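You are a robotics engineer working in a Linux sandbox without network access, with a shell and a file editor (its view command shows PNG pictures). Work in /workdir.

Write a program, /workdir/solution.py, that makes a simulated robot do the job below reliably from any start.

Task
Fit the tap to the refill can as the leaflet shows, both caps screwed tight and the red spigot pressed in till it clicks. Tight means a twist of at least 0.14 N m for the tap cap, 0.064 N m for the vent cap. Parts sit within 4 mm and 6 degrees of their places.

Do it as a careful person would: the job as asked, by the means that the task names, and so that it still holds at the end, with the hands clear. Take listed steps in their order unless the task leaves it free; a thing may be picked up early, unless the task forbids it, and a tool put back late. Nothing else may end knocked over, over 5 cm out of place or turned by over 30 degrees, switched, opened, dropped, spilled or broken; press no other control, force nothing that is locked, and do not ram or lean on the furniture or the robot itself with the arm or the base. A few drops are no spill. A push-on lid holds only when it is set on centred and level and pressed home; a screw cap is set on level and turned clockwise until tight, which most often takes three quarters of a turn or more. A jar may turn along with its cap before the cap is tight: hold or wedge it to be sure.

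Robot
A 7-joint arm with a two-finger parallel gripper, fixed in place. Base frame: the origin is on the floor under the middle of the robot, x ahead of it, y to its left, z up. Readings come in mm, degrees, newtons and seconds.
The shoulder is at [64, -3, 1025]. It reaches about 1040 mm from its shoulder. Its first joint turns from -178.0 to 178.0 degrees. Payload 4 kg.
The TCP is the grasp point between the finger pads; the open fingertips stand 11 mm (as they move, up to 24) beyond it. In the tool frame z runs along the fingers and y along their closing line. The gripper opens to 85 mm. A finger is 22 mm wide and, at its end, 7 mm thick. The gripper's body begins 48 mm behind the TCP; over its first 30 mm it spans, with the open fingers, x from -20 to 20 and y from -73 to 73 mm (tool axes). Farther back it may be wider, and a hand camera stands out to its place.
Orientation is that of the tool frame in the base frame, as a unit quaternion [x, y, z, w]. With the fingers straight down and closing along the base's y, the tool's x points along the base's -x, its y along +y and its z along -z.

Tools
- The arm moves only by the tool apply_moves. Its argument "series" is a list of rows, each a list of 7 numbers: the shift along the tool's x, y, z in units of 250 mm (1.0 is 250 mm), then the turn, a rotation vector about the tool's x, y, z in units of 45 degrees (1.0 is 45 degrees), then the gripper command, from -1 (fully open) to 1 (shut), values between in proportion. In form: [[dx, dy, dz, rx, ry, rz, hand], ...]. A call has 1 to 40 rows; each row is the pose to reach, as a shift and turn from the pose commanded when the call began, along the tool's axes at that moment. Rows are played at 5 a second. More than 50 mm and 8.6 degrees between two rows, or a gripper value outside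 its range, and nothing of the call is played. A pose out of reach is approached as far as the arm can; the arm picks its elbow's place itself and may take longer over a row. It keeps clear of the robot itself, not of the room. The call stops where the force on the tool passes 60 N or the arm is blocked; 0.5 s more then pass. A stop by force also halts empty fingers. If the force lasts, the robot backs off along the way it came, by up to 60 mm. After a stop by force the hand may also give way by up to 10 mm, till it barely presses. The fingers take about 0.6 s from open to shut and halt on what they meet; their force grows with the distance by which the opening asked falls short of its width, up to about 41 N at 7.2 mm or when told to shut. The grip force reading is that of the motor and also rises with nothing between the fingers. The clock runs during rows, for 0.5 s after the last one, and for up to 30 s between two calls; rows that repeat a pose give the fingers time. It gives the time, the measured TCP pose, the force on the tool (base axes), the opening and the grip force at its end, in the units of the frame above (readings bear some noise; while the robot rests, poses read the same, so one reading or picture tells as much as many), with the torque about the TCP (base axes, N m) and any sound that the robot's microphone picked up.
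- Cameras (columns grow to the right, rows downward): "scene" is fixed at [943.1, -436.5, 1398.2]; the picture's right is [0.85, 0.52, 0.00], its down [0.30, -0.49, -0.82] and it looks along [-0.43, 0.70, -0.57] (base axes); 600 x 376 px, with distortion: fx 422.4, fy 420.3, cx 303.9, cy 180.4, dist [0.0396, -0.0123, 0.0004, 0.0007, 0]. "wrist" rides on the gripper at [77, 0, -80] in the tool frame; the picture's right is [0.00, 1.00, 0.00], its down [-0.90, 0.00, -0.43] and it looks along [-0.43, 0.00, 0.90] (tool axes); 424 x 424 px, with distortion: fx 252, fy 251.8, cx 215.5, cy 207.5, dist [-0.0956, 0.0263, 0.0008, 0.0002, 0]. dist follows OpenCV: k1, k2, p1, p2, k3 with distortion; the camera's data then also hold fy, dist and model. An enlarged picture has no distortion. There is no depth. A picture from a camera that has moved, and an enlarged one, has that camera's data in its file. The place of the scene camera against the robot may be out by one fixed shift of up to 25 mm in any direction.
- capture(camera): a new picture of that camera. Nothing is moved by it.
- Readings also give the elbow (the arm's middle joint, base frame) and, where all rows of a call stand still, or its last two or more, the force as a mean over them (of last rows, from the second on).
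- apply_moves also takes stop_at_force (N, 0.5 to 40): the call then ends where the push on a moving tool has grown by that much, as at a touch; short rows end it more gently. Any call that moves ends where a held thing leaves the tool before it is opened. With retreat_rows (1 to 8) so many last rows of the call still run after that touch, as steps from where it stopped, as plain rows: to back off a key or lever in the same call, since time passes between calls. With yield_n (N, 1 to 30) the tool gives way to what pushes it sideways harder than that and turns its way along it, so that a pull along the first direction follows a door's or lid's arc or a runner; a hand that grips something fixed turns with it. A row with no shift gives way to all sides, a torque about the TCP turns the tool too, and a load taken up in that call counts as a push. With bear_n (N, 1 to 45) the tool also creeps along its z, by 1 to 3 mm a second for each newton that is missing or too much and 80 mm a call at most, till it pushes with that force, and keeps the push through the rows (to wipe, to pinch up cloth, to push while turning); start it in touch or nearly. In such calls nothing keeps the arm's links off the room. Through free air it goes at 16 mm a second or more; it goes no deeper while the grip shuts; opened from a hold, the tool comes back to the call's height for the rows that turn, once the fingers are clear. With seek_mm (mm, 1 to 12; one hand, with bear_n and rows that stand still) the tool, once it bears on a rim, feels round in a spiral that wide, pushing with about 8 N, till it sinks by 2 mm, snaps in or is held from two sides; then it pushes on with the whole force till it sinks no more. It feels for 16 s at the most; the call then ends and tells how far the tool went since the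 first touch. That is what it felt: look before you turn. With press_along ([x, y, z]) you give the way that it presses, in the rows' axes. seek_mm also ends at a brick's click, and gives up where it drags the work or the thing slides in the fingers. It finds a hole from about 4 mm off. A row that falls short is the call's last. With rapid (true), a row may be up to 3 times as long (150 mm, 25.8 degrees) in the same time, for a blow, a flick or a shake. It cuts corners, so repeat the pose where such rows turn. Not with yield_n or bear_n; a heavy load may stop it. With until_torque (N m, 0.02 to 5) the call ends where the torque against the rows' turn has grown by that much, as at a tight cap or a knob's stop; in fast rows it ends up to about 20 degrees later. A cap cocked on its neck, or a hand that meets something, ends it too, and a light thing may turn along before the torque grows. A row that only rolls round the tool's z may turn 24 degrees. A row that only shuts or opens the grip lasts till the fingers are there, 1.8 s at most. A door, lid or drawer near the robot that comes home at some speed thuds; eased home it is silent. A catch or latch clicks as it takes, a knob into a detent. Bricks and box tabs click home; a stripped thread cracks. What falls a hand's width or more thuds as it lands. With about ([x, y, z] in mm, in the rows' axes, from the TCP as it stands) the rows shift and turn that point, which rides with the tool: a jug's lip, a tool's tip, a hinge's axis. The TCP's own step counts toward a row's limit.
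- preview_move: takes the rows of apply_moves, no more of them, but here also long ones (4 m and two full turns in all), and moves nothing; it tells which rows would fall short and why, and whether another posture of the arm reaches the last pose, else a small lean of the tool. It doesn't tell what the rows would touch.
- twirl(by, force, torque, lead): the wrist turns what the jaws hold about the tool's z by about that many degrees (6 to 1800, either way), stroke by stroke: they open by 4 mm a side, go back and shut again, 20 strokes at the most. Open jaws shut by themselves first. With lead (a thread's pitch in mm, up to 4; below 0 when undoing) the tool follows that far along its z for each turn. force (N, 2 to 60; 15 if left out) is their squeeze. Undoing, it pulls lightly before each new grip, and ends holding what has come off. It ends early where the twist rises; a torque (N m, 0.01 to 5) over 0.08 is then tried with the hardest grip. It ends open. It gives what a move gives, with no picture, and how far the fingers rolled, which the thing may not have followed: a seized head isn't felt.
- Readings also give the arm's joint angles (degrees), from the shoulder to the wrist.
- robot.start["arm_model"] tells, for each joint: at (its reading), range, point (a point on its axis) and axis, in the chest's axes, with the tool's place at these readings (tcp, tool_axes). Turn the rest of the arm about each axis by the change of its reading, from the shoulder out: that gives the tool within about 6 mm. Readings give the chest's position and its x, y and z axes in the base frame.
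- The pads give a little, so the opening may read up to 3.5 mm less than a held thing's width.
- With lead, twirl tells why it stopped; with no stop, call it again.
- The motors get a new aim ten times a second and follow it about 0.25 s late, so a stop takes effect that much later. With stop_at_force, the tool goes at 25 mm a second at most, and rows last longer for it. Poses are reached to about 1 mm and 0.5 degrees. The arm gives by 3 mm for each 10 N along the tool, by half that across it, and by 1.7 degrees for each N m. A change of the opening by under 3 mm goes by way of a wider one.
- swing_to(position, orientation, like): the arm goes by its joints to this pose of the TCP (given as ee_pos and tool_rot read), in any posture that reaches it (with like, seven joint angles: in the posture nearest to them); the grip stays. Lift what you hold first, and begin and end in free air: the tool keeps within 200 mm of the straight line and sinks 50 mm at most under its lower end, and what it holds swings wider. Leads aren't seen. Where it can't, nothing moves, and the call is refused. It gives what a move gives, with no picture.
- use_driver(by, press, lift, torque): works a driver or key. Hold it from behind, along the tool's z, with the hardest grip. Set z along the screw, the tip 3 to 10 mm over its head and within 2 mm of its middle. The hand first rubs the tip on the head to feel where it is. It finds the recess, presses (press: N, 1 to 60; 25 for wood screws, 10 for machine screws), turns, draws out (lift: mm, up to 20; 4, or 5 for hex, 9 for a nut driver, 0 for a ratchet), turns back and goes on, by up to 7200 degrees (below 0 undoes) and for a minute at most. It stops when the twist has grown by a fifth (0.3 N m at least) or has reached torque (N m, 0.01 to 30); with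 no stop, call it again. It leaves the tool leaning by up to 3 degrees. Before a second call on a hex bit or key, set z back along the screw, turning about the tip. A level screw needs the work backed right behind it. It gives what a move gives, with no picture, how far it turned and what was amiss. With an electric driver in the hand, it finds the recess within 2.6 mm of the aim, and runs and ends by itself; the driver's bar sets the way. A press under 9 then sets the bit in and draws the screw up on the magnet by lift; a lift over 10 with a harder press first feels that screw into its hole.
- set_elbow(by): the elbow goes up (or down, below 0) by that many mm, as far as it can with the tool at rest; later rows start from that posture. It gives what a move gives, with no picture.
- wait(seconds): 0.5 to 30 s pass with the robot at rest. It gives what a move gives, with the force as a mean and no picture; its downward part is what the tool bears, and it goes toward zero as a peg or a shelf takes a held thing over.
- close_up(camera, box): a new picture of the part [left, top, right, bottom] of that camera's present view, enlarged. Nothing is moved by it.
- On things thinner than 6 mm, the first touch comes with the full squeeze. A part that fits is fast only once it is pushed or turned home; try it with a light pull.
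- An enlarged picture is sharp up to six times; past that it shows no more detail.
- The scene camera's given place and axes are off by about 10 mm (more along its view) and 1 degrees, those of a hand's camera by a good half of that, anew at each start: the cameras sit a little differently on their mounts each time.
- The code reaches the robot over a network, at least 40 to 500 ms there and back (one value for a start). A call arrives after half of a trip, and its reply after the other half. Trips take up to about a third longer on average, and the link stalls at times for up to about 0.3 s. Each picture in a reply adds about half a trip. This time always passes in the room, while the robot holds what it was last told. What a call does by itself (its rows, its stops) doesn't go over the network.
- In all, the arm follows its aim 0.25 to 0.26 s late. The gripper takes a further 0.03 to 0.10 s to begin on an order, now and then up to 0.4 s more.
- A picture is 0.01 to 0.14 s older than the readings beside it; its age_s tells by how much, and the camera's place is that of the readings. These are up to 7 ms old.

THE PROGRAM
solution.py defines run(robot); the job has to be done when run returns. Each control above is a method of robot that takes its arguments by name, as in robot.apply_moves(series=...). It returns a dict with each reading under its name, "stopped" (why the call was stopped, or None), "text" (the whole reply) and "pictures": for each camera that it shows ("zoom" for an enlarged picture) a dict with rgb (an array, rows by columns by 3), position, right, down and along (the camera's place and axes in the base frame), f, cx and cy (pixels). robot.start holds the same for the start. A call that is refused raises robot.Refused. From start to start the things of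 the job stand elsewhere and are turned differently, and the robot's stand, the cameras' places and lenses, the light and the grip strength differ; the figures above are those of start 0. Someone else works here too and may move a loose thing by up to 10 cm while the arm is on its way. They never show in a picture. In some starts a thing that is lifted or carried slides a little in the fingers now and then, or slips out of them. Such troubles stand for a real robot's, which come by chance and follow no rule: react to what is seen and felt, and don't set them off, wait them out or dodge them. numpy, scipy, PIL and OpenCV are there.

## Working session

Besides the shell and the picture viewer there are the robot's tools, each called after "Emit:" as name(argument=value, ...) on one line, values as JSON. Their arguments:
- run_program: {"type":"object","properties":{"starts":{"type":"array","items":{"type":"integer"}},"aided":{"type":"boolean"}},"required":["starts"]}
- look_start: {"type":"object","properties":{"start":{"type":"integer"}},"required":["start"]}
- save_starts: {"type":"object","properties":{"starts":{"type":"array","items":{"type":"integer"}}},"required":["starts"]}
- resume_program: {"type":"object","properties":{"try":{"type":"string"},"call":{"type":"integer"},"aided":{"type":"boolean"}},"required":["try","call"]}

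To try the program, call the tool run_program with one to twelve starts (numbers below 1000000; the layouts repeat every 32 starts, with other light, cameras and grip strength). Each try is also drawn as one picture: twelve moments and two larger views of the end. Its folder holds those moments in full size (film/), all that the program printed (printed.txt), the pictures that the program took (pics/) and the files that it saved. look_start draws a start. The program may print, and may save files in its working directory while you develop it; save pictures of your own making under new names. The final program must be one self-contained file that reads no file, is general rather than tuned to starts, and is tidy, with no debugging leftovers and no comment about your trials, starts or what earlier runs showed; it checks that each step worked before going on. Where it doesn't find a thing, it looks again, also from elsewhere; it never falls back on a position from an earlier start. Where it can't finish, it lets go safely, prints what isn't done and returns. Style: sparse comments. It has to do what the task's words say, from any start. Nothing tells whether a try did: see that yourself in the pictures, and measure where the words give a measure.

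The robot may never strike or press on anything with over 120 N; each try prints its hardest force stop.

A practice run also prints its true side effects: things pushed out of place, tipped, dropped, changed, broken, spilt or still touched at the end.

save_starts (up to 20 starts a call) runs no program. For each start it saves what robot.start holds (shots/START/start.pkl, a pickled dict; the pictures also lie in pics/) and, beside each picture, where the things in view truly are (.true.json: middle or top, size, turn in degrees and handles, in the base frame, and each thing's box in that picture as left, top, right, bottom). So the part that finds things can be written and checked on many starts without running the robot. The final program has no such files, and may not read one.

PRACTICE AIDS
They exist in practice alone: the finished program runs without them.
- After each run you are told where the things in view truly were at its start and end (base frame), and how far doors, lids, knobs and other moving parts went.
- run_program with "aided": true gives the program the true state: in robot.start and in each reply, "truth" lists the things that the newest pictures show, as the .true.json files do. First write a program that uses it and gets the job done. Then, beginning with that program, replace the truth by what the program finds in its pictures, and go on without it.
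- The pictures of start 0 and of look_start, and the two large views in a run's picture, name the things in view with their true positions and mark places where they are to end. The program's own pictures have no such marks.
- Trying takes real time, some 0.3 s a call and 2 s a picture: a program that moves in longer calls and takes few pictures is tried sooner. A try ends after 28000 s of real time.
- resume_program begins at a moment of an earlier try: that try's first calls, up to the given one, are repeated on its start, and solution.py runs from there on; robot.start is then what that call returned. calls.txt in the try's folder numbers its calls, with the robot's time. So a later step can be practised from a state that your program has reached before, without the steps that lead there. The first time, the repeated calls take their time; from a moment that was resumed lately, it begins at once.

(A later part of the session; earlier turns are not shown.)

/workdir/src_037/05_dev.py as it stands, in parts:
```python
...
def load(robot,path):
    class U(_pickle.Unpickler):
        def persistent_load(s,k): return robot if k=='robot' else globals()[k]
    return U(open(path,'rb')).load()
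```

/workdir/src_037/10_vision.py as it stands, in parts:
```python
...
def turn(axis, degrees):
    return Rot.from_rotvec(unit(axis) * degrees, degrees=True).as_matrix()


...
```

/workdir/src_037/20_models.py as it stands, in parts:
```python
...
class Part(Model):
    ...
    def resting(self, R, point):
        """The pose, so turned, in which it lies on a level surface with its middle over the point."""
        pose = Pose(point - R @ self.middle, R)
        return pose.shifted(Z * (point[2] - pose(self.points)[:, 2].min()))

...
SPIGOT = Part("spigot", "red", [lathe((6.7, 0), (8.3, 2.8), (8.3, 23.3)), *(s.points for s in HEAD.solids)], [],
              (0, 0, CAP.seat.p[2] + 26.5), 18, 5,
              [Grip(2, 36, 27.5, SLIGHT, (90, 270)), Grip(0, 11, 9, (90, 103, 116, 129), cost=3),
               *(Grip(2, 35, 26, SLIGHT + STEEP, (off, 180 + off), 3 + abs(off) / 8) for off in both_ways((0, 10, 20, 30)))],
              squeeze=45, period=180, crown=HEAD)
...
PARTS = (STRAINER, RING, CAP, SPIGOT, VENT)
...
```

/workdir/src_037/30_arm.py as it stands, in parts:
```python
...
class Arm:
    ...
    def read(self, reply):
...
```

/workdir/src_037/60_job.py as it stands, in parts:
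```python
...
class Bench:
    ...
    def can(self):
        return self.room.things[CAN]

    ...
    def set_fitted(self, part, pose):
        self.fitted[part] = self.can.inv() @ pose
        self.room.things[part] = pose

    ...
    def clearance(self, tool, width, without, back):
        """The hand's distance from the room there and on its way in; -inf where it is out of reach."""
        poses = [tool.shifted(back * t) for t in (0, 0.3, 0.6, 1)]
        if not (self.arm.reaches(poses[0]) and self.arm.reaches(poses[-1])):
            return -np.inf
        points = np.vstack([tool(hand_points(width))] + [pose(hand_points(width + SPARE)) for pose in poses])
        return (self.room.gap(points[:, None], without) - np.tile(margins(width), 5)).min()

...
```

```bash
cd /workdir && cat src/15_hand.py src/50_find.py
```

```text
# ---------------------------------------------------------------- the hand, in the tool frame

SPARE = 14  # the fingers open by this much more than a part is wide


def tip(width):
    """How far the fingertips stand beyond the TCP at that opening."""
    return np.sqrt(57.15 ** 2 - (width / 2 - 5.85) ** 2) - 32.85


def finger_bodies(width):
    """Each finger's pad and the links behind it."""
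    end, half, out = tip(width), width / 2, 62 + width / 8
    for side in ([1, 1, 1], [1, -1, 1]):
        yield np.vstack([box((-11, 11), (half, half + 7.5), [end]), box((-11, 11), (half, half + 14), [end - 38])]) * side
        yield np.vstack([box((-19, 19), (half, half + 22), [end - 38]), box((-20, 20), (0, out), (-48, -80))]) * side


@functools.cache
def hand_points(width):
    """Points over the surface of the fingers, the camera and the wrist."""
    def grid(xs, ys, zs, step):
        return box(*(np.linspace(a, b, int(np.ceil((b - a) / step)) + 1) for a, b in (xs, ys, zs)))

    end, half, out = tip(width), width / 2, 62 + width / 8
    finger = np.vstack([box((-11, 0, 11), (half, half + 7.5), [end]),
                        box((-11, 11), (half + 1, half + 10), [end - 12]),
                        box((-11, 11), (half + 1, half + 14), [end - 25]),
                        box((-19, 0, 19), (half + 2, half + 22), [end - 40]),
                        box((-16, 0, 16), [(half + 22 + out) / 2], [(end - 40 - 48) / 2]),
                        box((-20, 0, 20), (12, 30, 48, out), [-48]), box((-20, 0, 20), [out], (-64, -80))])
    return np.vstack([finger, finger * [1, -1, 1],
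                      grid((60, 98), (-16, 16), (-98, -62), 19), grid((-58, -38), (-16, 16), (-115, -75), 21),
                      grid((50, 78), (-52, 52), (-160, -128), 35), circle(38, -80, n=10),
                      *(circle(47, z, n=10) for z in (-120, -170, -220, -270)), circle(60, -320, n=10)])


@functools.cache
def margins(width):
    """The room that each of the hand's points wants: none at the fingertips, more farther back."""
    return np.clip((tip(width) - hand_points(width)[:, 2] - 5) / 5, 0, 12)


class Hold(Pose):
    """The tool's pose in a part's frame, with the width between the pads."""

    def __init__(self, p, R, width):
        super().__init__(p, R)
        self.width = round(width)

    @property
    def lean(self):
        return 180 - self.tilt


def grasp(pinch, lowest, width, spin, lean):
    """Pads on the z axis at height `pinch`, reaching down to `lowest`; they close along `spin` and lean about it."""
    y = turn(Z, spin) @ X
    z = turn(y, lean) @ -Z
    room = (pinch - lowest - 11 * abs(np.sin(np.radians(lean)))) / np.cos(np.radians(min(abs(lean), 60)))
    bite = np.clip(room, min(pinch - lowest, 6 if 60 < abs(lean) < 120 else 4), 12)
    return Hold(pinch * Z - (tip(width) - bite) * z, np.array([np.cross(y, z), y, z]).T, width)


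def nip(lowest, width, spin, lean):
    """A leaning hold of a flat thing by the pads' lower corners, which reach down to `lowest`."""
    R = grasp(0, 0, width, spin, lean).R
    return Hold((lowest + 1.5 * abs(R[2, 0])) * Z - R @ [-9.5 * np.sign(R[2, 0]), 0, tip(width)], R, width)


def flipped(hold):
    """The same hold with the camera on the other side."""
    return Hold(hold.p, hold.R @ turn(Z, 180), hold.width)


# ---------------------------------------------------------------- finding things

def overlap(model, pose, views):
    """How well the model's outline and the patch of its colour cover each other, 0 to 1."""
    shares = []
    for view in views:
        inside = model.mask(pose, view)
        around = grown(inside, 0.35 * model.radius * view.scale(pose(model.middle))) & ~inside & ~view.blind
        inside &= ~view.blind
        if inside.sum() > 100:
            shade = view.shade(model.colour)
            shares.append(shade[inside].sum() / (inside.sum() + shade[around].sum()))
    return float(np.mean(shares)) if shares else 0.0


def share(model, pose, views):
    """How much of the model's patch in the pictures has its colour, 0 to 1."""
    shades = np.concatenate([[], *(view.shade(model.colour)[model.mask(pose, view) & ~view.blind] for view in views)])
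    return float(shades.mean()) if len(shades) > 100 else 0.0


def find_can(views):
    """The can's pose in wide pictures, or None."""
    rough = guess_can(views)
    if rough is None:
        return None
    normal, right, used = 0.01 * np.eye(3), 0.01 * rough, []
    for view in views:
        middle, area, whole = largest_blob(view, "yellow")
        if area > 1200:
            ray = unit(view.pose.R @ view.rays(middle))
            across = np.eye(3) - np.outer(ray, ray)
            if np.linalg.norm(across @ (rough - view.pose.p)) < 250:
                weight = 1.0 if whole else 0.1
                normal, right = normal + weight * across, right + weight * across @ view.pose.p
                used.append(view)
    middle = np.linalg.solve(normal, right)
    stages = [(r, True) for r in (35, 35, 30, 25, 20, 15, 15, 10, 10, 8)]
    poses = [fit(CAN, Pose(middle, turn(Z, yaw)).shifted(turn(Z, yaw) @ [-45, 0, -80]), used[:5], stages, UPRIGHT)
             for yaw in range(0, 360, 45)]
    poses += [fit(CAN, max(poses, key=lambda p: overlap(CAN, p, used)) @ Pose((80, 0, 0), turn(Z, 180)), used, stages[5:], UPRIGHT)]
    pose = max(poses, key=lambda p: overlap(CAN, p, used))
    pose = fit(CAN, pose, used, [(6, True), (6, True), (4, False), (3, False), (3, False)], UPRIGHT)
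    note("can", pose.p, round(pose.yaw, 1), "overlap", round(overlap(CAN, pose, used), 2))  # DEV
    return pose if overlap(CAN, pose, used) > 0.62 else None


def find_leaflet(points, can, views):
    """The leaning sheet's pose, or None: its plane from the features on it, its ends from the table beside it."""
    height = points[:, 2] - can.p[2]
    points = points[(height > 15) & (height < 290) & (np.linalg.norm(points - can.p, axis=1) < 750)]
    points = points[np.min([s.gap(can.local(points)) for s in CAN.solids], axis=0) > 10]
    if len(points) < 20:
        return None
    rng, best = np.random.default_rng(0), np.zeros(len(points), bool)
    for a, b, c in points[rng.integers(len(points), size=(1500, 3))]:
        normal = np.cross(b - a, c - a)
        if np.linalg.norm(normal) > 1000 and 0.2 < abs(unit(normal)[2]) < 0.85:
            on = np.abs((points - a) @ unit(normal)) < 4
            best = on if on.sum() > best.sum() else best
    if best.sum() < 20:
        return None
    middle = points[best].mean(0)
    normal = np.linalg.svd(points[best] - middle, full_matrices=False)[2][2]
    normal *= np.sign(normal[2])
    along = unit(np.cross(Z, normal))
    up = np.cross(normal, along)
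    pose = Pose(middle - up * (middle[2] - can.p[2]) / up[2], np.array([along, up, normal]).T)
    xs = np.arange(-500.0, 500, 2)
    foot = pose(box(xs, range(8, 80, 6), [0])).reshape(len(xs), -1, 3)
    paper, seen = np.zeros((2, len(xs)))
    for view in views:
        uv = view.project(foot)
        clear = view.sees(uv) & (view.sample(CAN.mask(can, view).astype(np.float32), uv) == 0)
        clear &= unit(view.pose.p - pose.p) @ normal > 0.3
        bare = view.shade("wood") * (1 - view.shade("yellow"))
        paper += ((view.sample(view.shade("white") - bare, uv) * clear).sum(1))
        seen += clear.sum(1)
    middle = xs[np.convolve(paper / (seen + 3), np.ones(LEAFLET_WIDTH // 2), "same").argmax()]
    note("leaflet", best.sum(), pose([middle, 0, 0]), round(heading(along), 1), round(angle(up, Z), 1))  # DEV
    return pose.shifted(along * middle)


class Plan:
    """The table seen from above, put together from wide pictures."""
    CELL = 2.5

    def __init__(self, views, room):
        self.views, self.table, self.can = views, room.table, room.things[CAN]
        steps = np.arange(-700, 700, self.CELL)
        self.xy = np.stack(np.meshgrid(steps, steps), -1) + self.can.p[:2]
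        self.on_can = (np.abs(self.can.local(self.points(0))[..., :2] - [40, 0]) < [85, 58]).all(-1)
        self.in_room = room.before_wall(self.points(0)) > 10
        self.weights = {}
        self.hidden = {view: view.blind | (LEAFLET in room.things and grown(LEAFLET.mask(room.things[LEAFLET], view), 1))
                       for view in views}

    def points(self, height):
        return np.dstack([self.xy, np.full(self.xy.shape[:2], self.table + height)])

    def warp(self, view, image, height):
        lens = np.array([[view.f, 0, view.centre[0]], [0, view.f, view.centre[1]], [0, 0, 1]])
        origin = np.r_[self.xy[0, 0], self.table + height] - view.pose.p
        matrix = lens @ view.pose.R.T @ np.array([X * self.CELL, Y * self.CELL, origin]).T
        return cv2.warpPerspective(image.astype(np.float32), matrix, self.xy.shape[:2],
                                   flags=cv2.INTER_LINEAR | cv2.WARP_INVERSE_MAP)

    def mosaic(self, image, height):
        """What the pictures show at each cell at that height; near and steep pictures count most."""
        if height not in self.weights:
            self.weights = {height: []}
            for view in self.views:
                drop = float(view.pose.p[2] - self.table - height)
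                far = ((self.xy - view.pose.p[:2]) ** 2).sum(2).astype(np.float32) + drop ** 2
                seen = ~self.hidden[view] & ~(CAN.mask(self.can, view) & (height < CAN_TOP))
                steep = (far < 3 * drop ** 2) * (drop * 450 / far) ** 2
                self.weights[height].append(steep * (self.warp(view, seen, height) > 0.99))
        weights = self.weights[height]
        return (sum(self.warp(v, image(v), height) * w for v, w in zip(self.views, weights))
                / (sum(weights) + 0.03)).astype(np.float32)

    def coloured(self, colour, height):
        return self.mosaic(lambda view: view.shade(colour), height)

    def band(self, inner, outer):
        steps = np.arange(-np.ceil(outer / self.CELL), np.ceil(outer / self.CELL) + 1) * self.CELL
        radius = np.hypot(*np.meshgrid(steps, steps))
        return ((radius >= inner) & (radius <= outer)).astype(np.uint8)

    def mean(self, image, inner, outer):
        kernel = self.band(inner, outer)
        return cv2.filter2D(image, -1, kernel / kernel.sum())

    def candidates(self, part, count=3):
        """The likeliest places of a part's middle, on the table or on the can, best first."""
        inside, outside, heights = {
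            STRAINER: ((0, 20), [(36, 46)], (26, 36)), RING: ((18, 22), [(0, 11), (30, 38)], (4, 14, 24)),
            CAP: ((0, 22), [(42, 52)], (26,)), SPIGOT: ((0, 9), [(26, 34)], (12, 30)),
            VENT: ((0, 9), [(21, 28)], (14, 24))}[part]
        found = []
        for height in (*heights, CAN_TOP + heights[0]):
            shade = self.coloured(part.colour, height)
            shade = cv2.morphologyEx(shade, cv2.MORPH_TOPHAT, self.band(0, part.radius + 16))
            ground = (self.coloured("yellow", height) if height > CAN_TOP
                      else self.coloured("wood", height) + 0.3 * self.coloured("mat", height))
            ground = self.mean(ground, *outside[-1])
            score = self.mean(shade, *inside) - 0.8 * np.max([self.mean(shade, *b) for b in outside], axis=0)
            score *= ramp(ground, 0.1, 0.4) * (self.on_can == (height > CAN_TOP)) * self.in_room
            peaks = (score > 0.15) & (score == cv2.dilate(score, np.ones((15, 15), np.uint8)))
            found += [(score[i, j], np.r_[self.xy[i, j], self.table + height]) for i, j in np.argwhere(peaks)]
        kept = []
        for score, point in sorted(found, key=lambda f: -f[0]):
            if all(np.linalg.norm(point - other) > 35 for other in kept[:count]) and len(kept) < count:
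                kept.append(point)
                note("  candidate", part.name, round(float(score), 2), point)  # DEV
        return kept

    def board(self):
        """The pose of the parts board, which is yellower than the table, or None."""
        wood = np.float32(self.coloured("wood", BOARD_TOP) * (1 - self.coloured("yellow", BOARD_TOP)) > 0.7)
        tint = self.mosaic(lambda v: (v.smooth[..., 0] - v.smooth[..., 2]) / (v.smooth[..., [0, 2]].sum(2) + 8), BOARD_TOP)
        black = self.mean(self.coloured("black", 28), 0, 12)
        cells = np.stack(np.meshgrid(*[np.arange(-64, 65) * self.CELL] * 2, [0]), -1)[:, :, 0]

        def average(patch):
            kernel = (patch / patch.sum()).astype(np.float32)
            cover = cv2.filter2D(wood, -1, kernel)
            return cv2.filter2D(tint * wood, -1, kernel) / (cover + 1e-3), cover

        best = 0, None
        for yaw in range(0, 180, 4):
            gap = (np.abs(cells @ turn(Z, yaw)) - [85, 100, 200]).max(2)
            (inside, covered), (beside, framed) = average(gap < 0), average((gap > 3) & (gap < 22))
            score = (inside - beside) * ramp(covered, 0.45, 0.65) * ramp(framed, 0.3, 0.5)
            if score.max() > best[0]:
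                best = score.max(), Pose([*self.xy.reshape(-1, 2)[score.argmax()], self.table], turn(Z, yaw))
        if best[0] < 0.03:
            return None
        pose = fit(Model("wood", [BOARD.solids[0].points]), best[1], self.views, [(r, False) for r in (7, 5, 4, 3)], UPRIGHT[[0, 1, 3]])

        def holder(pose):
            j, i = np.round((pose(HOLDER)[:2] - self.xy[0, 0]) / self.CELL).astype(int).clip(0, len(black) - 1)
            return black[i, j]

        note("  board", round(float(best[0]), 3), pose.p, round(pose.yaw, 1))  # DEV
        return max((pose, pose.turned(turn(Z, 180))), key=holder)

    def clutter(self, colour):
        """Points on the things of that colour that stand about."""
        shades = {view: cv2.dilate(view.shade(colour), np.ones((2, 2), np.uint8)) for view in self.views}
        return np.vstack([self.points(h)[::2, ::2][self.mosaic(shades.get, h)[::2, ::2] > 0.7] for h in (14, 24, 36, 50, 65)])

    def spots(self):
        """Points with bare table all round them."""
        wood = self.coloured("wood", 0) * (1 - self.coloured("yellow", 0))
        return self.points(0)[::8, ::8][self.mean(wood, 0, 50)[::8, ::8] > 0.93]


def near_edge(spots, shoulder):
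    """The line along which the bare table ends toward the robot: with (x, y, 1) it gives the way beyond it."""
    if len(spots) < 30:
        return np.zeros(3)
    hull = ConvexHull(spots[:, :2], qhull_options="QJ")
    lengths = np.linalg.norm(np.diff(hull.points[hull.simplices], axis=1)[:, 0], axis=1)
    return hull.equations[(lengths * (hull.equations @ [*shoulder[:2], 1] > 0)).argmax()]


def rating(part, pose, views):
    return support(part, pose, views) + 0.5 * overlap(part, pose, views)


def shows(model, pose, views, least=0.45):
    edges, colour = support(model, pose, views), share(model, pose, views)
    return edges > least and colour > 0.4 or edges > 0.8 and colour > 0.12


def refine(part, pose, views, free=ANY):
    """The pose fitted from a guess that is some millimetres off."""
    coarse = [(min(reach, 4.5) if part is RING else reach, True) for reach, _ in COARSE]
    tries = [fit(part, pose, views, coarse + FINE, free), fit(part, pose, views, [(4, False), (3, False)] + FINE, free)]
    return max(tries, key=lambda p: rating(part, p, views))


def hollow_up(pose, views):
    """Whether the vent cap is the other way round: its hollow shows dark, and a groove runs round its closed end."""
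    def light(points):
        return np.log(view.sample(view.smooth, view.project(pose(points)))[..., 1] + 4)

    evidence = 0.0
    for view in views:
        eye = unit(pose.local(view.pose.p) - VENT.middle)
        if abs(eye[2]) > 0.62:
            end = VENT.height * (eye[2] > 0)
            hollow, rim = light([circle(r, end, n=16) for r in (3, 5.5, 8)]), light([circle(10.6, end)])
            evidence += eye[2] * (np.median(rim) - np.percentile(hollow, 25) - 0.3)
        else:
            wall = np.array([np.roll(circle(12.5, z, n=72), 10, 0)[:21] for z in np.arange(0.5, 16.6, 0.25)])
            wall = light(wall @ turn(Z, heading(eye)).T).mean(1)
            groove = (wall[:-8] + wall[8:]) / 2 - wall[4:-4]
            evidence += 4 * (groove[:16].max() - groove[-16:].max())
    return evidence > 0


def ring_guesses(middle, views):
    """The poses near that point, at any slant, in which the ring would lie on black in all pictures."""
    steps, rim = np.arange(-62, 63, 2.0), 11
    cells = (middle + box(steps, steps, steps)).reshape(len(steps), -1, 3)
    black = np.min([v.sample(v.shade("black"), v.project(cells), 0.4) for v in views], axis=0).reshape([len(steps)] * 3)
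    cells, found = cells.reshape(*black.shape, 3)[rim:-rim, rim:-rim, rim:-rim].reshape(-1, 3), []

    def along(points):
        return np.mean([black[tuple(slice(rim + k, len(steps) - rim + k) for k in cell)]
                        for cell in np.round(points / 2).astype(int)], axis=0)

    for tilt in range(0, 91, 15):
        for R in (turn(Z, way) @ turn(Y, tilt) for way in range(0, 360 if tilt else 1, 15)):
            score = along(circle(20.3, 0, n=20) @ R.T) - 0.5 * along(circle(8, 0, n=4) @ R.T)
            found.append((score.max(), Pose(cells[score.argmax()] - R @ RING.middle, R)))
    return [pose for _, pose in sorted(found, key=lambda pair: -pair[0])[:5]]


def recognise(part, middle, views, room):
    """The part's pose near that point, whichever way it lies, or None."""
    def guesses(axes):
        for axis, yaw in itertools.product(axes, range(0, part.period or 1, 45)):
            R = shortest_turn(Z, axis) @ turn(Z, yaw)
            yield fit(part, Pose(middle - R @ part.middle, R), views, [(14, True)] * (0 if part is RING else 3), SLIDE)

    def rated(guess, free=ANY):
        pose = fit(part, refine(part, guess, views, free), views, FINE)
        return rating(part, pose, views) - 0.3 * (not room.admits(part, pose)), pose

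    def top(pairs):
        return max(pairs, key=lambda pair: pair[0])

    def polished(best):
        for _ in range(3):
            score, pose = best
            near = [pose.turned(turn(axis, 12), pose(part.middle)) for axis in circle(1, 0, n=4) @ pose.R.T]
            best = top([(score + 0.02, pose), *map(rated, near + spun(pose, range(30, part.period, 30)))])
            if best[1] is pose:
                return score, pose
        return best

    best = top(rated(guess, UPRIGHT) for guess in guesses([Z]))
    if 0.75 < best[0] < 1.3:
        best = polished(best)
    if best[0] < 1.2:
        middle = best[1](part.middle) if best[0] > 0.6 and part is not RING else middle
        others = ring_guesses(middle, views) if part is RING else guesses([Z, *circle(0.5, 0.87, n=4), -Z, *circle(1, 0, n=8)])
        best = top([(best[0] + 0.02, best[1]), *map(rated, others)])
        best = polished(best) if best[0] > 0.75 else best
    pose = best[1]
    if part is VENT and hollow_up(pose, views) or part is RING and pose.tilt > 90:
        pose = fit(part, pose.turned(turn(pose.R[:, 0], 180), pose(part.middle)), views, FINE)
    mark(views, part, pose)  # DEV
    note("  recognise", part.name, pose(part.middle), "tilt", round(pose.tilt, 1), "yaw", round(pose.yaw), "sup", round(support(part, pose, views), 2), "ov", round(overlap(part, pose, views), 2), "sh", round(share(part, pose, views), 2))  # DEV
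    return pose if shows(part, pose, views) and best[0] > 0.85 else None
```

```bash
cd /workdir && cat off.py t39.py t30.py t4.py; sed -n 1,75p src/30_arm.py; ls /tmp/job*.pkl
```

```text
# offline helper: exec this, then views(run)
import os,glob,pickle
os.chdir('/tmp')
for f in sorted(glob.glob('/workdir/src/[0-8]*.py')): exec(open(f).read())
os.chdir('/workdir')
note=print
def views(run,pat=''):
    import re
    out=[]
    for i,l in enumerate(pickle.load(open(glob.glob('/workdir/runs/%03d_start%s/views.pkl'%(int(str(run).split(':')[0]),(str(run)+':*').split(':')[1]))[0],'rb'))):
        if not re.search(pat,l['name']): continue
        p,R=l['given'];v=View(dict(rgb=l['rgb'],f=l['f'],cx=l['centre'][0]+.5,cy=l['centre'][1]+.5,position=p,right=R[:,0],down=R[:,1],along=R[:,2]))
        v.pose=Pose(*l['pose']);H,W=l['rgb'].shape[:2];v.blind=np.unpackbits(l['blind'])[:H*W].reshape(H,W)>0;v.name=l['name'];v.marks=l['marks'];v.i=i;v.t=l['t']
        out.append(v)
    return out
def truth(start):
    import json
    d={}
    for c in ('scene','wrist'):
        for t in json.load(open(f'/workdir/shots/{start%32}/pics/000_{c}.true.json'))['things']: d[t['name']]=t
    return d
def montage(ims,nc,name='/workdir/v/m.png'):
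    from PIL import Image
    H=max(i.shape[0] for i in ims);W=max(i.shape[1] for i in ims);M=Image.new('RGB',(W*nc,H*((len(ims)+nc-1)//nc)))
    for j,i in enumerate(ims): M.paste(Image.fromarray(i if i.dtype==np.uint8 else (np.clip(i,0,1)*255).astype(np.uint8)),((j%nc)*W,(j//nc)*H))
    M.save(name)
exec(open('/workdir/off.py').read())
import sys,collections
trace=lambda a:None;note=lambda *a:None
cases=[c for f in sorted(glob.glob('/tmp/cases*.pkl')) for c in pickle.load(open(f,'rb'))]
print(len(cases),sum(not c[-1] for c in cases))
for st,i,p,R,ok in cases:
    if ok: continue
    job=load(None,f'/tmp/job{st}.pkl');room=job.room;part=PARTS[i];pose=Pose(p,R)
    for q in PARTS[:i+1]: room.things.pop(q,None)
    for q in PARTS[:i]: job.set_fitted(q,job.can@q.seat)
    H=[h for h in part.holds if (pose.R@h.axis)[2]<-0.3]
    def any_hold(): return any(job.pick_cost(part,pose,h)<np.inf for h in H)
    full=dict(room.things);cl=room.clutter;out=[]
    if any_hold(): out.append('OKNOW')
    else:
      for name,drop in (('parts',PARTS[i+1:]),('can',[CAN,*PARTS[:i]]),('board',[BOARD]),('leaflet',[LEAFLET]),('all',[CAN,*PARTS,BOARD])):
        room.things={k:v for k,v in full.items() if k not in drop}
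        if any_hold(): out.append(name)
      room.things=full;room.clutter=None
      if any_hold(): out.append('clutter')
    print(st,part.name,'can-local',job.can.local(pose(part.middle)).round(),'tilt',round(pose.tilt),'reach',round(np.linalg.norm((p-job.arm.shoulder)[:2])),'leaf',round(float(room.gap(pose(part.middle)[None],[k for k in full if k is not LEAFLET],table=False))),out,flush=True)
exec(open('/workdir/off.py').read())
import time,sys
trace=lambda a:None;note=lambda *a:None
rng=np.random.default_rng(int(sys.argv[1]));cases=[]
for st in range(int(sys.argv[1])%2,16,2):
    job=load(None,f'/tmp/job{st}.pkl');arm=job.arm;room=job.room
    for i,part in enumerate(PARTS):
        room.things.pop(part,None)
        for k in range(4):
            for _ in range(200):
                c=job.can((40,0,0))+turn(Z,rng.uniform(0,360))@[rng.uniform(60,220),0,0]
                R=turn(Z,rng.uniform(0,360))@turn(Y,0 if part is RING else rng.choice([0,part.lying_tilt,part.lying_tilt,180]))@turn(Z,rng.uniform(0,360))
                c[2]=room.table
                if BOARD in room.things and BOARD.solids[0].gap(room.things[BOARD].local(c+5*Z))<0: c[2]+=10
                pose=part.resting(R,c);pts=pose(part.points)
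                if room.gap(pts+[0,0,.1],table=False)>0 and job.edge@[*c[:2],1]<45: break
            else: continue
            if not part.period: pose=Pose(pose.p,turn(Z,heading(pose.axis))@turn(Y,pose.tilt))
            ok=any(job.pick_cost(part,pose,h)<np.inf for h in part.holds if (pose.R@h.axis)[2]<-0.3)
            cases.append((st,i,pose.p,pose.R,ok))
        job.set_fitted(part,job.can@part.seat)
pickle.dump(cases,open(f'/tmp/cases{sys.argv[1]}.pkl','wb'));print(len(cases),sum(c[-1] for c in cases))
# builds /tmp/job<layout>.pkl from recorded sweeps
exec(open('/workdir/off.py').read())
class Fake:
    def __init__(s,st): s.start=pickle.load(open(f'/workdir/shots/{st}/start.pkl','rb'))
trace=lambda a:None;note=lambda *a:None
N=dict(zip(PARTS,('strainer cup','sealing ring','tap cap','tap spigot','vent cap')))
for run in '23:32 23:33 23:34 23:35 22:4 23:37 18:6 23:39 23:40 22:9 23:42 18:11 23:44 23:45 23:46 23:47'.split():
    st=int(run.split(':')[1])%32;T=truth(st)
    vs=views(run,'overview')[:7];job=Job(Fake(st));job.sweep=lambda b:vs;job.measure_can=lambda:None
    job.survey();del job.sweep,job.measure_can
    print(st,'edge',job.room.edge,'can beyond',round(job.room.edge@[*job.can.p[:2],1]),[(len(job.guesses[p]),round(np.linalg.norm((job.guesses[p][0]-T[N[p]]['centre'])[:2]))) for p in PARTS],flush=True)
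    job.robot.n=0;save(job,f'/tmp/job{st}')


# ---------------------------------------------------------------- the arm

class Room:
    """What the hand has to keep clear of."""

    def __init__(self):
        self.table = self.clutter = None
        self.things = {}
        self.edge = np.zeros(3)

    def beyond(self, points):
        """How far points lie toward the table's front edge, past the line where it is safe."""
        return points[..., :2] @ self.edge[:2] + self.edge[2]

    def before_wall(self, points):
        """How far points lie in front of the leaflet's back, where the table ends."""
        if LEAFLET not in self.things:
            return np.full(points.shape[:-1], np.inf)
        leaflet = self.things[LEAFLET]
        return LEAFLET_DEPTH + (points - leaflet.p) @ unit(leaflet.axis * [1, 1, 0])

    def admits(self, part, pose):
        """Whether the part can be there: not in the leaflet, nor in the table, though it may overhang the edge."""
        points, middle = pose(part.points), pose(part.middle)
        if LEAFLET in self.things and LEAFLET.solids[0].gap(self.things[LEAFLET].local(middle)) < 5:
            return False
        return points[self.beyond(points) < 25, 2].min(initial=middle[2]) > self.table - 3.5

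    def gap(self, points, without=(), table=True):
        """The least distance of each set of points (the last two axes) from the room."""
        flat = points.reshape(-1, 3)
        gap = np.minimum(self.before_wall(flat), 100.0)
        if table and self.table is not None:
            gap = np.minimum(gap, flat[:, 2] - self.table)
        for model, pose in self.things.items():
            if model not in without:
                near = np.flatnonzero(np.linalg.norm(flat - pose.p, axis=1) < model.span + 45)
                local = pose.local(flat[near])
                for solid in model.solids:
                    if len(near) and solid not in without:
                        gap[near] = np.minimum(gap[near], solid.gap(local))
        if self.clutter is not None:
            gap = np.minimum(gap, self.clutter.query(flat, distance_upper_bound=45)[0] - 4)
        return gap.reshape(points.shape[:-1]).min(-1)


class Arm:
    """Moves the tool through absolute poses, with the elbow kept up."""

    def __init__(self, robot, room):
        self.robot, self.room = robot, room
        start, model = robot.start, robot.start["arm_model"]
        points = np.array(model["point"])
        self.shoulder = np.array(start["chest position"]) + [points[0, 0], points[0, 1], points[1, 2]]
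        self.upper, self.fore, self.hand = (np.linalg.norm(a - b) for a, b in (
            (points[3], points[1]), (points[5], points[3]), (model["tcp"], points[5])))
        self.stretch = self.upper + self.fore - 13
        self.command = -1.0
        self.load = None
        self.heard = ""
        self.read(start)
        self.aim = self.pose

    def read(self, reply):
        self.reply = reply
        self.pose = Pose(reply["ee_pos"], Rot.from_quat(reply["tool_rot"]).as_matrix())
        self.width = reply["gripper_width"]
        self.joints = np.array(reply["joint angles"])
        self.force = np.array(reply.get("mean force", reply["ft_force"]))
        self.torque = np.array(reply["ft_torque"])
        self.stopped = reply.get("stopped")
        self.heard += str(reply.get("heard", ""))
        trace(self)  # DEV
/tmp/job0.pkl
/tmp/job1.pkl
/tmp/job10.pkl
/tmp/job11.pkl
/tmp/job12.pkl
/tmp/job13.pkl
/tmp/job14.pkl
/tmp/job15.pkl
/tmp/job2.pkl
/tmp/job3.pkl
/tmp/job4.pkl
/tmp/job5.pkl
/tmp/job6.pkl
/tmp/job7.pkl
/tmp/job8.pkl
/tmp/job9.pkl
```

```bash
cd /workdir && sed -n 75,300p src/30_arm.py; cat src/90_run.py; cat src/05_dev.py
```

```text
        trace(self)  # DEV

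    def forearm(self, w):
        """The forearm's axes, z along it and x below it, with the elbow up and the wrist that far from the shoulder."""
        d = np.linalg.norm(w)
        pitch = np.arcsin(w[2] / d) - np.arccos(np.clip((self.fore ** 2 + d ** 2 - self.upper ** 2) / (2 * self.fore * d), -1, 1))
        side = unit(np.array([-w[1], w[0], 0]))
        along = np.array([side[1] * np.cos(pitch), -side[0] * np.cos(pitch), np.sin(pitch)])
        return np.array([np.cross(side, along), side, along]).T

    def hinge(self, p, z):
        """The sixth joint's axis."""
        return unit(np.cross(self.forearm(p - self.hand * z - self.shoulder)[:, 2], z) + 1e-9)

    def roll(self, pose):
        """The last joint's angle at that pose."""
        hinge, y = self.hinge(pose.p, pose.axis), -pose.R[:, 1]
        return np.degrees(np.arctan2(np.cross(y, hinge) @ pose.axis, hinge @ y))

    def rolled(self, p, z, roll):
        y = -turn(-z, roll) @ self.hinge(p, z)
        return Pose(p, np.array([np.cross(y, z), y, z]).T)

    def reaches(self, pose, roll_limit=160, least_bend=15, slack=0):
        w = pose.p - self.hand * pose.axis - self.shoulder
        if not 330 < np.linalg.norm(w) < self.stretch + slack:
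            return False
        z = pose.axis @ self.forearm(w)
        return least_bend < angle(z, Z) < 112 and abs(heading(z)) < 115 and abs(self.roll(pose)) < roll_limit

    def strain(self, pose):
        """A cost for poses near the arm's limits or far from its present roll."""
        w, roll = pose.p - self.hand * pose.axis - self.shoulder, self.roll(pose)
        return (max(0, np.linalg.norm(w) + 18 - self.stretch) / 6 + max(0, 40 - angle(pose.axis, self.forearm(w)[:, 2])) / 10
                + max(0, abs(roll) - 135) / 15 + abs(roll - self.joints[6]) / 200)

    @property
    def hold(self):
        """The tool's pose on the held part."""
        pose = self.load[1].inv()
        return Hold(pose.p, pose.R, self.width)

    @property
    def carried(self):
        """The held part's pose."""
        return self.pose @ self.load[1]

    def points(self):
        points = hand_points(round(max(self.width, 42.5 * (1 - self.command))))
        if self.load:
            part, held = self.load
            points = np.vstack([points, held(part.points[::8])])
        return points

    def play(self, poses, about=None, **options):
        """Plays poses as rows; tells whether they ran to their end."""
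        for first in range(0, len(poses), 40):
            chunk = poses[first:first + 40]
            steps = [self.aim.inv() @ pose for pose in chunk]
            rows = [[*(s.p / 250), *(Rot.from_matrix(s.R).as_rotvec(degrees=True) / 45), self.command] for s in steps]
            self.read(self.robot.apply_moves(series=np.array(rows).tolist(), **options))
            miss = np.linalg.norm(self.pose.p - chunk[-1].p)
            if self.stopped or "bear_n" in options or miss > 14:
                self.aim = self.pose
                return not self.stopped and "bear_n" in options
            self.aim = self.pose if miss > 2.5 > np.linalg.norm(self.force) else chunk[-1]
        return True

    def line(self, goal, step=30.0, swing=7.0, **options):
        return self.play(between(self.aim, goal, step, swing), **options)

    def settle(self, goal):
        """Goes to the goal and takes out what the arm falls short of it; tells whether it got there."""
        if not (self.near(goal, 25) or self.travel(goal)):
            return False
        for _ in range(4):
            self.line(goal, step=15, swing=4)
            miss, twist = self.pose.p - goal.p, Rot.from_matrix(self.pose.R @ goal.R.T).as_rotvec(degrees=True)
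            askew = np.linalg.norm(twist) > 0.9
            if self.stopped or np.linalg.norm(miss) < 0.7 and not askew:
                break
            self.aim = Pose(goal.p + 0.6 * miss, Rot.from_rotvec(0.7 * twist * askew, degrees=True).as_matrix() @ goal.R)
        return self.near(goal, 4)

    def near(self, goal, within):
        return np.linalg.norm(self.pose.p - goal.p) < within and turn_between(self.pose, goal) < within

    def rise(self, by):
        goal = self.aim.shifted(Z * by)
        self.line(goal, step=15)
        if not self.stopped and not self.near(goal, 3):
            self.line(goal, step=15)

    def preset(self, width):
        """Sets the opening that the fingers take during the next move."""
        self.command = float(np.clip(1 - width / 42.5, -1, 1))

    def grip(self, width):
        self.preset(width)
        self.play([self.aim] * 3)

    def holds(self):
        return self.reply["gripper_force"] > 3 and self.width > 2.5

    def rest(self, seconds=0.5):
        self.read(self.robot.wait(seconds=seconds))

    def across(self, first, last, step=40, swing=8):
        """Poses that swing the wrist round the shoulder, and bend and roll it evenly."""
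        def state(pose, roll):
            w = pose.p - self.hand * pose.axis - self.shoulder
            z = pose.axis @ self.forearm(w)
            return np.r_[np.hypot(w[0], w[1]), heading(w), w[2], heading(z), angle(z, Z), roll + wrap(self.roll(pose) - roll)]

        def pose_of(s):
            w = turn(Z, s[1]) @ [s[0], 0, s[2]]
            z = self.forearm(w) @ turn(Z, s[3]) @ turn(Y, s[4]) @ Z
            return self.rolled(self.shoulder + w + self.hand * z, z, s[5])

        a, b, n = state(first, self.joints[6]), state(last, 0), 1
        while n < 200:
            poses = [pose_of(a + (b - a) * k / n) for k in range(1, n + 1)]
            stride = max(max(np.linalg.norm(q.p - p.p) / step, turn_between(p, q) / swing)
                         for p, q in itertools.pairwise([first] + poses))
            if stride < 1:
                break
            n = int(n * stride) + 1
        return poses

    def route(self, goal, level):
        """Poses up to that height of the TCP, across and down to the goal."""
        def raised(pose):
            w = pose.p - self.hand * pose.axis - self.shoulder
            z = min(w[2] + max(level - pose.p[2], 0), max(w[2], 500))
            inward = min(1, np.sqrt((self.stretch + 3) ** 2 - z ** 2) / np.hypot(w[0], w[1]))
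            up = np.r_[w[:2] * inward, z]
            along = self.forearm(up)[:, 2]
            unbend = turn(np.cross(pose.axis, along), max(0, angle(pose.axis, along) - 112))
            return pose.shifted(up - w).turned(unbend, self.shoulder + up)

        first, last = raised(self.aim), raised(goal)
        return between(self.aim, first, 38) + self.across(first, last) + between(last, goal, 38)

    def wanted(self, poses, goal, most):
        """The gap to keep at each pose on the way to the goal: near either end no more than there is."""
        points = self.points()
        return np.minimum(most, np.min([self.room.gap(end(points)) - 2 + np.linalg.norm([q.p - end.p for q in poses], axis=1) / 4
                                        for end in (self.aim, goal)], axis=0))

    def low_route(self, goal, via):
        """Poses that take the held part past a point to the goal, each as low as is clear; or None."""
        def over(pose, point):
            return pose.shifted((point - pose(held.p)) * [1, 1, 0])

        held, points = self.load[1], self.points()
        start, turned = self.aim(held.p), over(goal, via)
        swing = [self.aim] + self.across(self.aim, turned.shifted(Z * (start - turned(held.p))[2]), 20, 6)
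        poses = [over(pose, point) for pose, point in zip(swing, np.linspace(start, via, len(swing)))]
        poses = [Pose([*q.p[:2], self.aim.p[2]], q.R) for q in poses] + between(turned, goal, 20)
        levels = np.arange(self.room.table + 20, self.room.table + 380, 12)
        heights = []
        for pose, want in zip(poses, self.wanted(poses, goal, 18)):
            blocked = self.room.gap(pose(points) + (levels - pose.p[2])[:, None, None] * Z) < want
            heights.append(levels[blocked].max(initial=levels[0]) + 12)
        heights = maximum_filter1d(heights, 3)
        heights[len(swing):] = np.maximum.accumulate(heights[len(swing):])
        poses = [self.aim] + [Pose([*q.p[:2], z], q.R) for q, z in zip(poses, heights)] + [goal]
        poses = [pose for a, b in itertools.pairwise(poses) for pose in between(a, b, 24)]
        return poses if heights.max() < levels[-1] and all(self.reaches(q, 175, 10, 10) for q in poses[::2]) else None

    def follow(self, poses):
        self.play(poses + poses[-1:] * 2)
        if not self.stopped and abs(self.joints[2]) > 42:
            self.read(self.robot.set_elbow(by=250))
            self.aim = self.pose

    def lowest_route(self, goal):
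        points, best = self.points(), None
        for level in min(self.aim.p[2], goal.p[2]) + np.arange(0, 400, 45):
            poses = self.route(goal, level)
            lack = np.maximum(self.wanted(poses, goal, 28) - self.room.gap(np.array([q(points) for q in poses])), 0)
            if best is None or lack @ lack < 0.9 * best[0]:
                best = lack @ lack, poses
            if best[0] < 4:
                break
        note("travel", len(best[1]), round(self.room.gap(np.array([q(points) for q in best[1]]), table=False).min(), 1), goal.p, round(self.roll(goal)))  # DEV
        return best[1]

    def untangle(self):
        """Brings a shoulder or wrist that has flipped over back, high up, where both are nearly straight."""
        bearing, roll = heading(self.pose.p - self.shoulder), np.copysign(90, self.roll(self.pose))
        w = turn(Z, bearing) @ [340, 0, 330]
        z = self.forearm(w) @ turn(Y, 18) @ Z
        pose = self.rolled(self.shoulder + w + self.hand * z, z, roll)
        self.follow(self.lowest_route(pose))
        note("!! untangle", self.joints, self.pose.p)  # DEV
        if self.pose.p[2] > pose.p[2] - 50:
            with contextlib.suppress(self.robot.Refused):
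                self.read(self.robot.swing_to(position=pose.p.tolist(), orientation=Rot.from_matrix(pose.R).as_quat().tolist(),
                                              like=[bearing, 6, 0, 100, 0, 18, roll]))
                self.aim = self.pose
        note("!! untangled", self.joints, self.pose.p)  # DEV

    def travel(self, goal):
        """Goes to the goal at the lowest level that is clear; tells whether it got there."""
        for attempt in range(3):
            if attempt == 2 or self.joints[5] < 0 or abs(wrap(self.joints[0] - heading(self.pose.p - self.shoulder))) > 90:
                self.untangle()
            self.follow(self.lowest_route(goal))
            if self.stopped or self.near(goal, 10):
                break
        return self.near(goal, 10)


def run(robot):
    robot = Counted(robot)  # DEV
    job = Job(robot)
    steps = [("finding the can and the parts", job.survey), ("the strainer in the neck", job.fit_strainer),
             ("the sealing ring on the strainer", job.fit_ring), ("the tap cap screwed tight", lambda: job.screw(CAP)),
             ("the spigot pressed in", job.fit_spigot), ("the vent cap screwed tight", lambda: job.screw(VENT))]
    try:
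        while steps:
            steps[0][1]()
            steps.pop(0)
        print("The tap is fitted.")
    except Exception as trouble:
        import traceback; traceback.print_exc(file=_OUT)  # DEV
        print(f"Stopped: {trouble}. Not done: {'; '.join(name for name, _ in steps)}.")
    finally:  # DEV
        dump()  # DEV
    try:
        job.withdraw()
    except (Trouble, robot.Refused) as trouble:
        print(f"The hand could not be taken clear: {trouble}")
import pickle as _pickle, sys as _sys, time as _time, numpy as _np
_np.set_printoptions(precision=2,suppress=True,linewidth=220)
_LOG=[]; _OUT=open('notes.txt','w'); _T=[0.0]; _TR=open('trace.txt','w')
def note(*a):
    print(f'[{_T[0]:.0f}]',*a,file=_OUT,flush=True)
def trace(arm):
    r=arm.reply; _T[0]=r['time']
    extra={k:v for k,v in r.items() if not k.startswith('stopped') and k not in('time','ee_pos','tool_rot','ft_force','ft_torque','gripper_width','gripper_force','joint angles','stopped','text','pictures','elbow','chest position','chest axes','truth','arm_model',"joints allow a turn about the tool's z of",'mean force','stops so far')}
    who=[];f=_sys._getframe(2)
    while f and len(who)<3: who.append(f.f_code.co_name);f=f.f_back
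    print(r['time'],'<'.join(who),'p',r['ee_pos'],'yaw %.1f lean %.1f'%(heading(-arm.pose.R[:,0]),180-arm.pose.tilt),'F',r.get('mean force',r['ft_force']),'T',r['ft_torque'],'w',r['gripper_width'],r['gripper_force'],'q',[round(q) for q in r['joint angles']],(r['stopped'] or '')[:70],extra or '',file=_TR,flush=True)
    if who[0]=='travel': extra=''
    if r['stopped'] and 'as much as was asked' not in r['stopped'] or extra: note('!!',who[1:],(r['stopped'] or '')[:90],str(extra or '')[:200])
def keep(name,view):
    _LOG.append([name,view,[],_T[0]])
    if len(_LOG)>13:
        import copy; v=copy.copy(_LOG[-14][1]); v.smooth=None; v.shades={}; _LOG[-14][1]=v
def mark(views,model,pose):
    for l in _LOG[-12:]:
        if any(l[1] is v for v in views): l[2].append((model,pose))
def dump():
    out=[]
    for name,v,marks,t in _LOG:
        dots=[v.project(p(m.edges(p,v,5,True)[0])) for m,p in marks]
        out.append(dict(name=name,t=t,rgb=v.rgb,f=v.f,centre=v.centre,pose=(v.pose.p,v.pose.R),given=(v.given.p,v.given.R),blind=_np.packbits(v.blind),dots=dots,marks=[(getattr(m,'name','can' if m is CAN else 'flange'),p.p,p.R) for m,p in marks]))
    _pickle.dump(out,open('views.pkl','wb'))
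class Counted:
    def __init__(s,robot): s._r=robot; s.n=0; s.start=robot.start; s.Refused=robot.Refused
    def __getattr__(s,k):
        def f(**a):
            s.n+=1; return getattr(s._r,k)(**a)
        return f
def save(job,name):
    class P(_pickle.Pickler):
        def persistent_id(s,o):
            if o is job.robot: return 'robot'
            for k in ('CAN','STRAINER','RING','CAP','SPIGOT','VENT','BOARD','LEAFLET','FLANGE','HEAD'):
                if o is globals()[k]: return k
            if isinstance(o,type) and o.__name__ in ('Job','Bench','Arm','Eyes','Room','Pose','Model','Solid','View','Plan','Part','Hold','Cap'): return o.__name__
    with open(name+'.pkl','wb') as f: P(f).dump(job)
    note('SAVED',name,'call',job.robot.n)
def load(robot,path):
    class U(_pickle.Unpickler):
        def persistent_load(s,k): return robot if k=='robot' else globals()[k]
    return U(open(path,'rb')).load()
```

```bash
cd /workdir && cat > t41.py <<'E'
exec(open('/workdir/off.py').read())
trace=lambda a:None;note=lambda *a:None
for st,mid,tilt,yaw in ((1,[627.4,337.8,754.6],68,43),(11,[617.4,205.4,765],68.7,0)):
    job=load(None,f'/tmp/job{st}.pkl');job.failed_picks=[];room=job.room;part=SPIGOT
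    for q in PARTS[:4]: room.things.pop(q,None)
    for q in PARTS[:3]: job.set_fitted(q,job.can@q.seat)
    for roll in (0,30,60,90):
        R=turn(Z,yaw)@turn(Y,tilt)@turn(Z,roll)
        pose=part.resting(R,np.array([*mid[:2],room.table+(10 if st==11 else 0)]))
        H=[h for h in part.holds if (pose.R@h.axis)[2]<-0.3]
        g=sorted(((job.clearance(pose@h,h.width,[part],-(pose@h).axis*50),h.width,round(h.lean),round(180-(pose@h).tilt)) for h in H),reverse=True)
        print(st,roll,round(pose(part.middle)[2]-room.table,1),len(H),[(round(a,1),*b) for a,*b in g[:6]])
E
python3 t41.py; grep -n "recognise spigot" runs/038_start129/notes.txt | tail -5; grep -n "recognise spigot" runs/038_start139/notes.txt | tail -5
```

```text
1 0 14.5 258 [(np.float64(4.8), 17, 90, 22), (np.float64(4.8), 17, 90, 22), (np.float64(0.0), 17, 90, 26), (np.float64(0.0), 17, 90, 26), (np.float64(0.0), 17, 90, 26), (np.float64(0.0), 17, 90, 26)]
1 30 14.5 256 [(np.float64(4.8), 17, 90, 22), (np.float64(4.8), 17, 90, 22), (np.float64(1.5), 32, 63, 28), (np.float64(0.6), 32, 72, 28), (np.float64(0.0), 17, 90, 26), (np.float64(0.0), 17, 90, 26)]
1 60 14.5 260 [(np.float64(13.0), 32, 72, 4), (np.float64(12.8), 32, 63, 5), (np.float64(11.4), 32, 81, 13), (np.float64(10.1), 32, 90, 22), (np.float64(10.1), 32, 90, 22), (np.float64(9.1), 34, 72, 10)]
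1 90 14.5 264 [(np.float64(13.0), 35, 72, 4), (np.float64(12.8), 35, 63, 5), (np.float64(11.4), 35, 81, 13), (np.float64(10.1), 35, 90, 22), (np.float64(10.1), 35, 90, 22), (np.float64(9.0), 35, 72, 10)]
11 0 24.3 254 [(np.float64(-0.0), 42, 90, 21), (np.float64(-0.0), 42, 90, 21), (np.float64(-2.6), 42, 90, 26), (np.float64(-2.6), 42, 90, 26), (np.float64(-2.8), 17, 90, 36), (np.float64(-2.8), 17, 90, 36)]
11 30 24.3 252 [(np.float64(0.4), 32, 72, 28), (np.float64(0.4), 32, 72, 28), (np.float64(-0.0), 42, 90, 21), (np.float64(-0.0), 42, 90, 21), (np.float64(-1.0), 32, 81, 31), (np.float64(-1.0), 32, 81, 31)]
11 60 24.3 260 [(np.float64(4.3), 32, 54, 15), (np.float64(1.2), 34, 90, 23), (np.float64(1.2), 34, 90, 23), (np.float64(0.9), 35, 63, 19), (np.float64(0.9), 35, 63, 19), (np.float64(0.5), 32, 63, 6)]
11 90 24.3 264 [(np.float64(7.4), 35, 54, 17), (np.float64(5.0), 34, 54, 23), (np.float64(4.7), 34, 63, 19), (np.float64(4.6), 34, 72, 19), (np.float64(4.5), 35, 63, 11), (np.float64(4.4), 35, 54, 15)]
218:[670]   recognise spigot [773.86 122.46 770.7 ] tilt 0.5 yaw 164 sup 0.94 ov 0.83 sh 0.85
235:[724]   recognise spigot [627.37 337.78 754.6 ] tilt 68.1 yaw 43 sup 0.92 ov 0.96 sh 0.97
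247:[781]   recognise spigot [627.6  337.74 754.45] tilt 67.9 yaw 42 sup 0.95 ov 0.96 sh 0.97
259:[837]   recognise spigot [627.46 337.76 754.55] tilt 67.8 yaw 43 sup 0.94 ov 0.96 sh 0.97
271:[894]   recognise spigot [627.56 337.85 754.42] tilt 68.0 yaw 43 sup 0.95 ov 0.96 sh 0.97
168:[508]   recognise spigot [709.81  98.85 760.82] tilt 0.6 yaw 67 sup 0.93 ov 0.96 sh 0.98
185:[567]   recognise spigot [617.35 205.49 764.92] tilt 68.7 yaw 48 sup 0.96 ov 0.96 sh 0.97
197:[629]   recognise spigot [617.49 205.43 765.  ] tilt 68.5 yaw 47 sup 0.95 ov 0.96 sh 0.97
209:[692]   recognise spigot [617.34 205.32 764.97] tilt 68.5 yaw -132 sup 0.94 ov 0.96 sh 0.97
221:[755]   recognise spigot [617.39 205.29 764.83] tilt 68.7 yaw 48 sup 0.93 ov 0.95 sh 0.97
```

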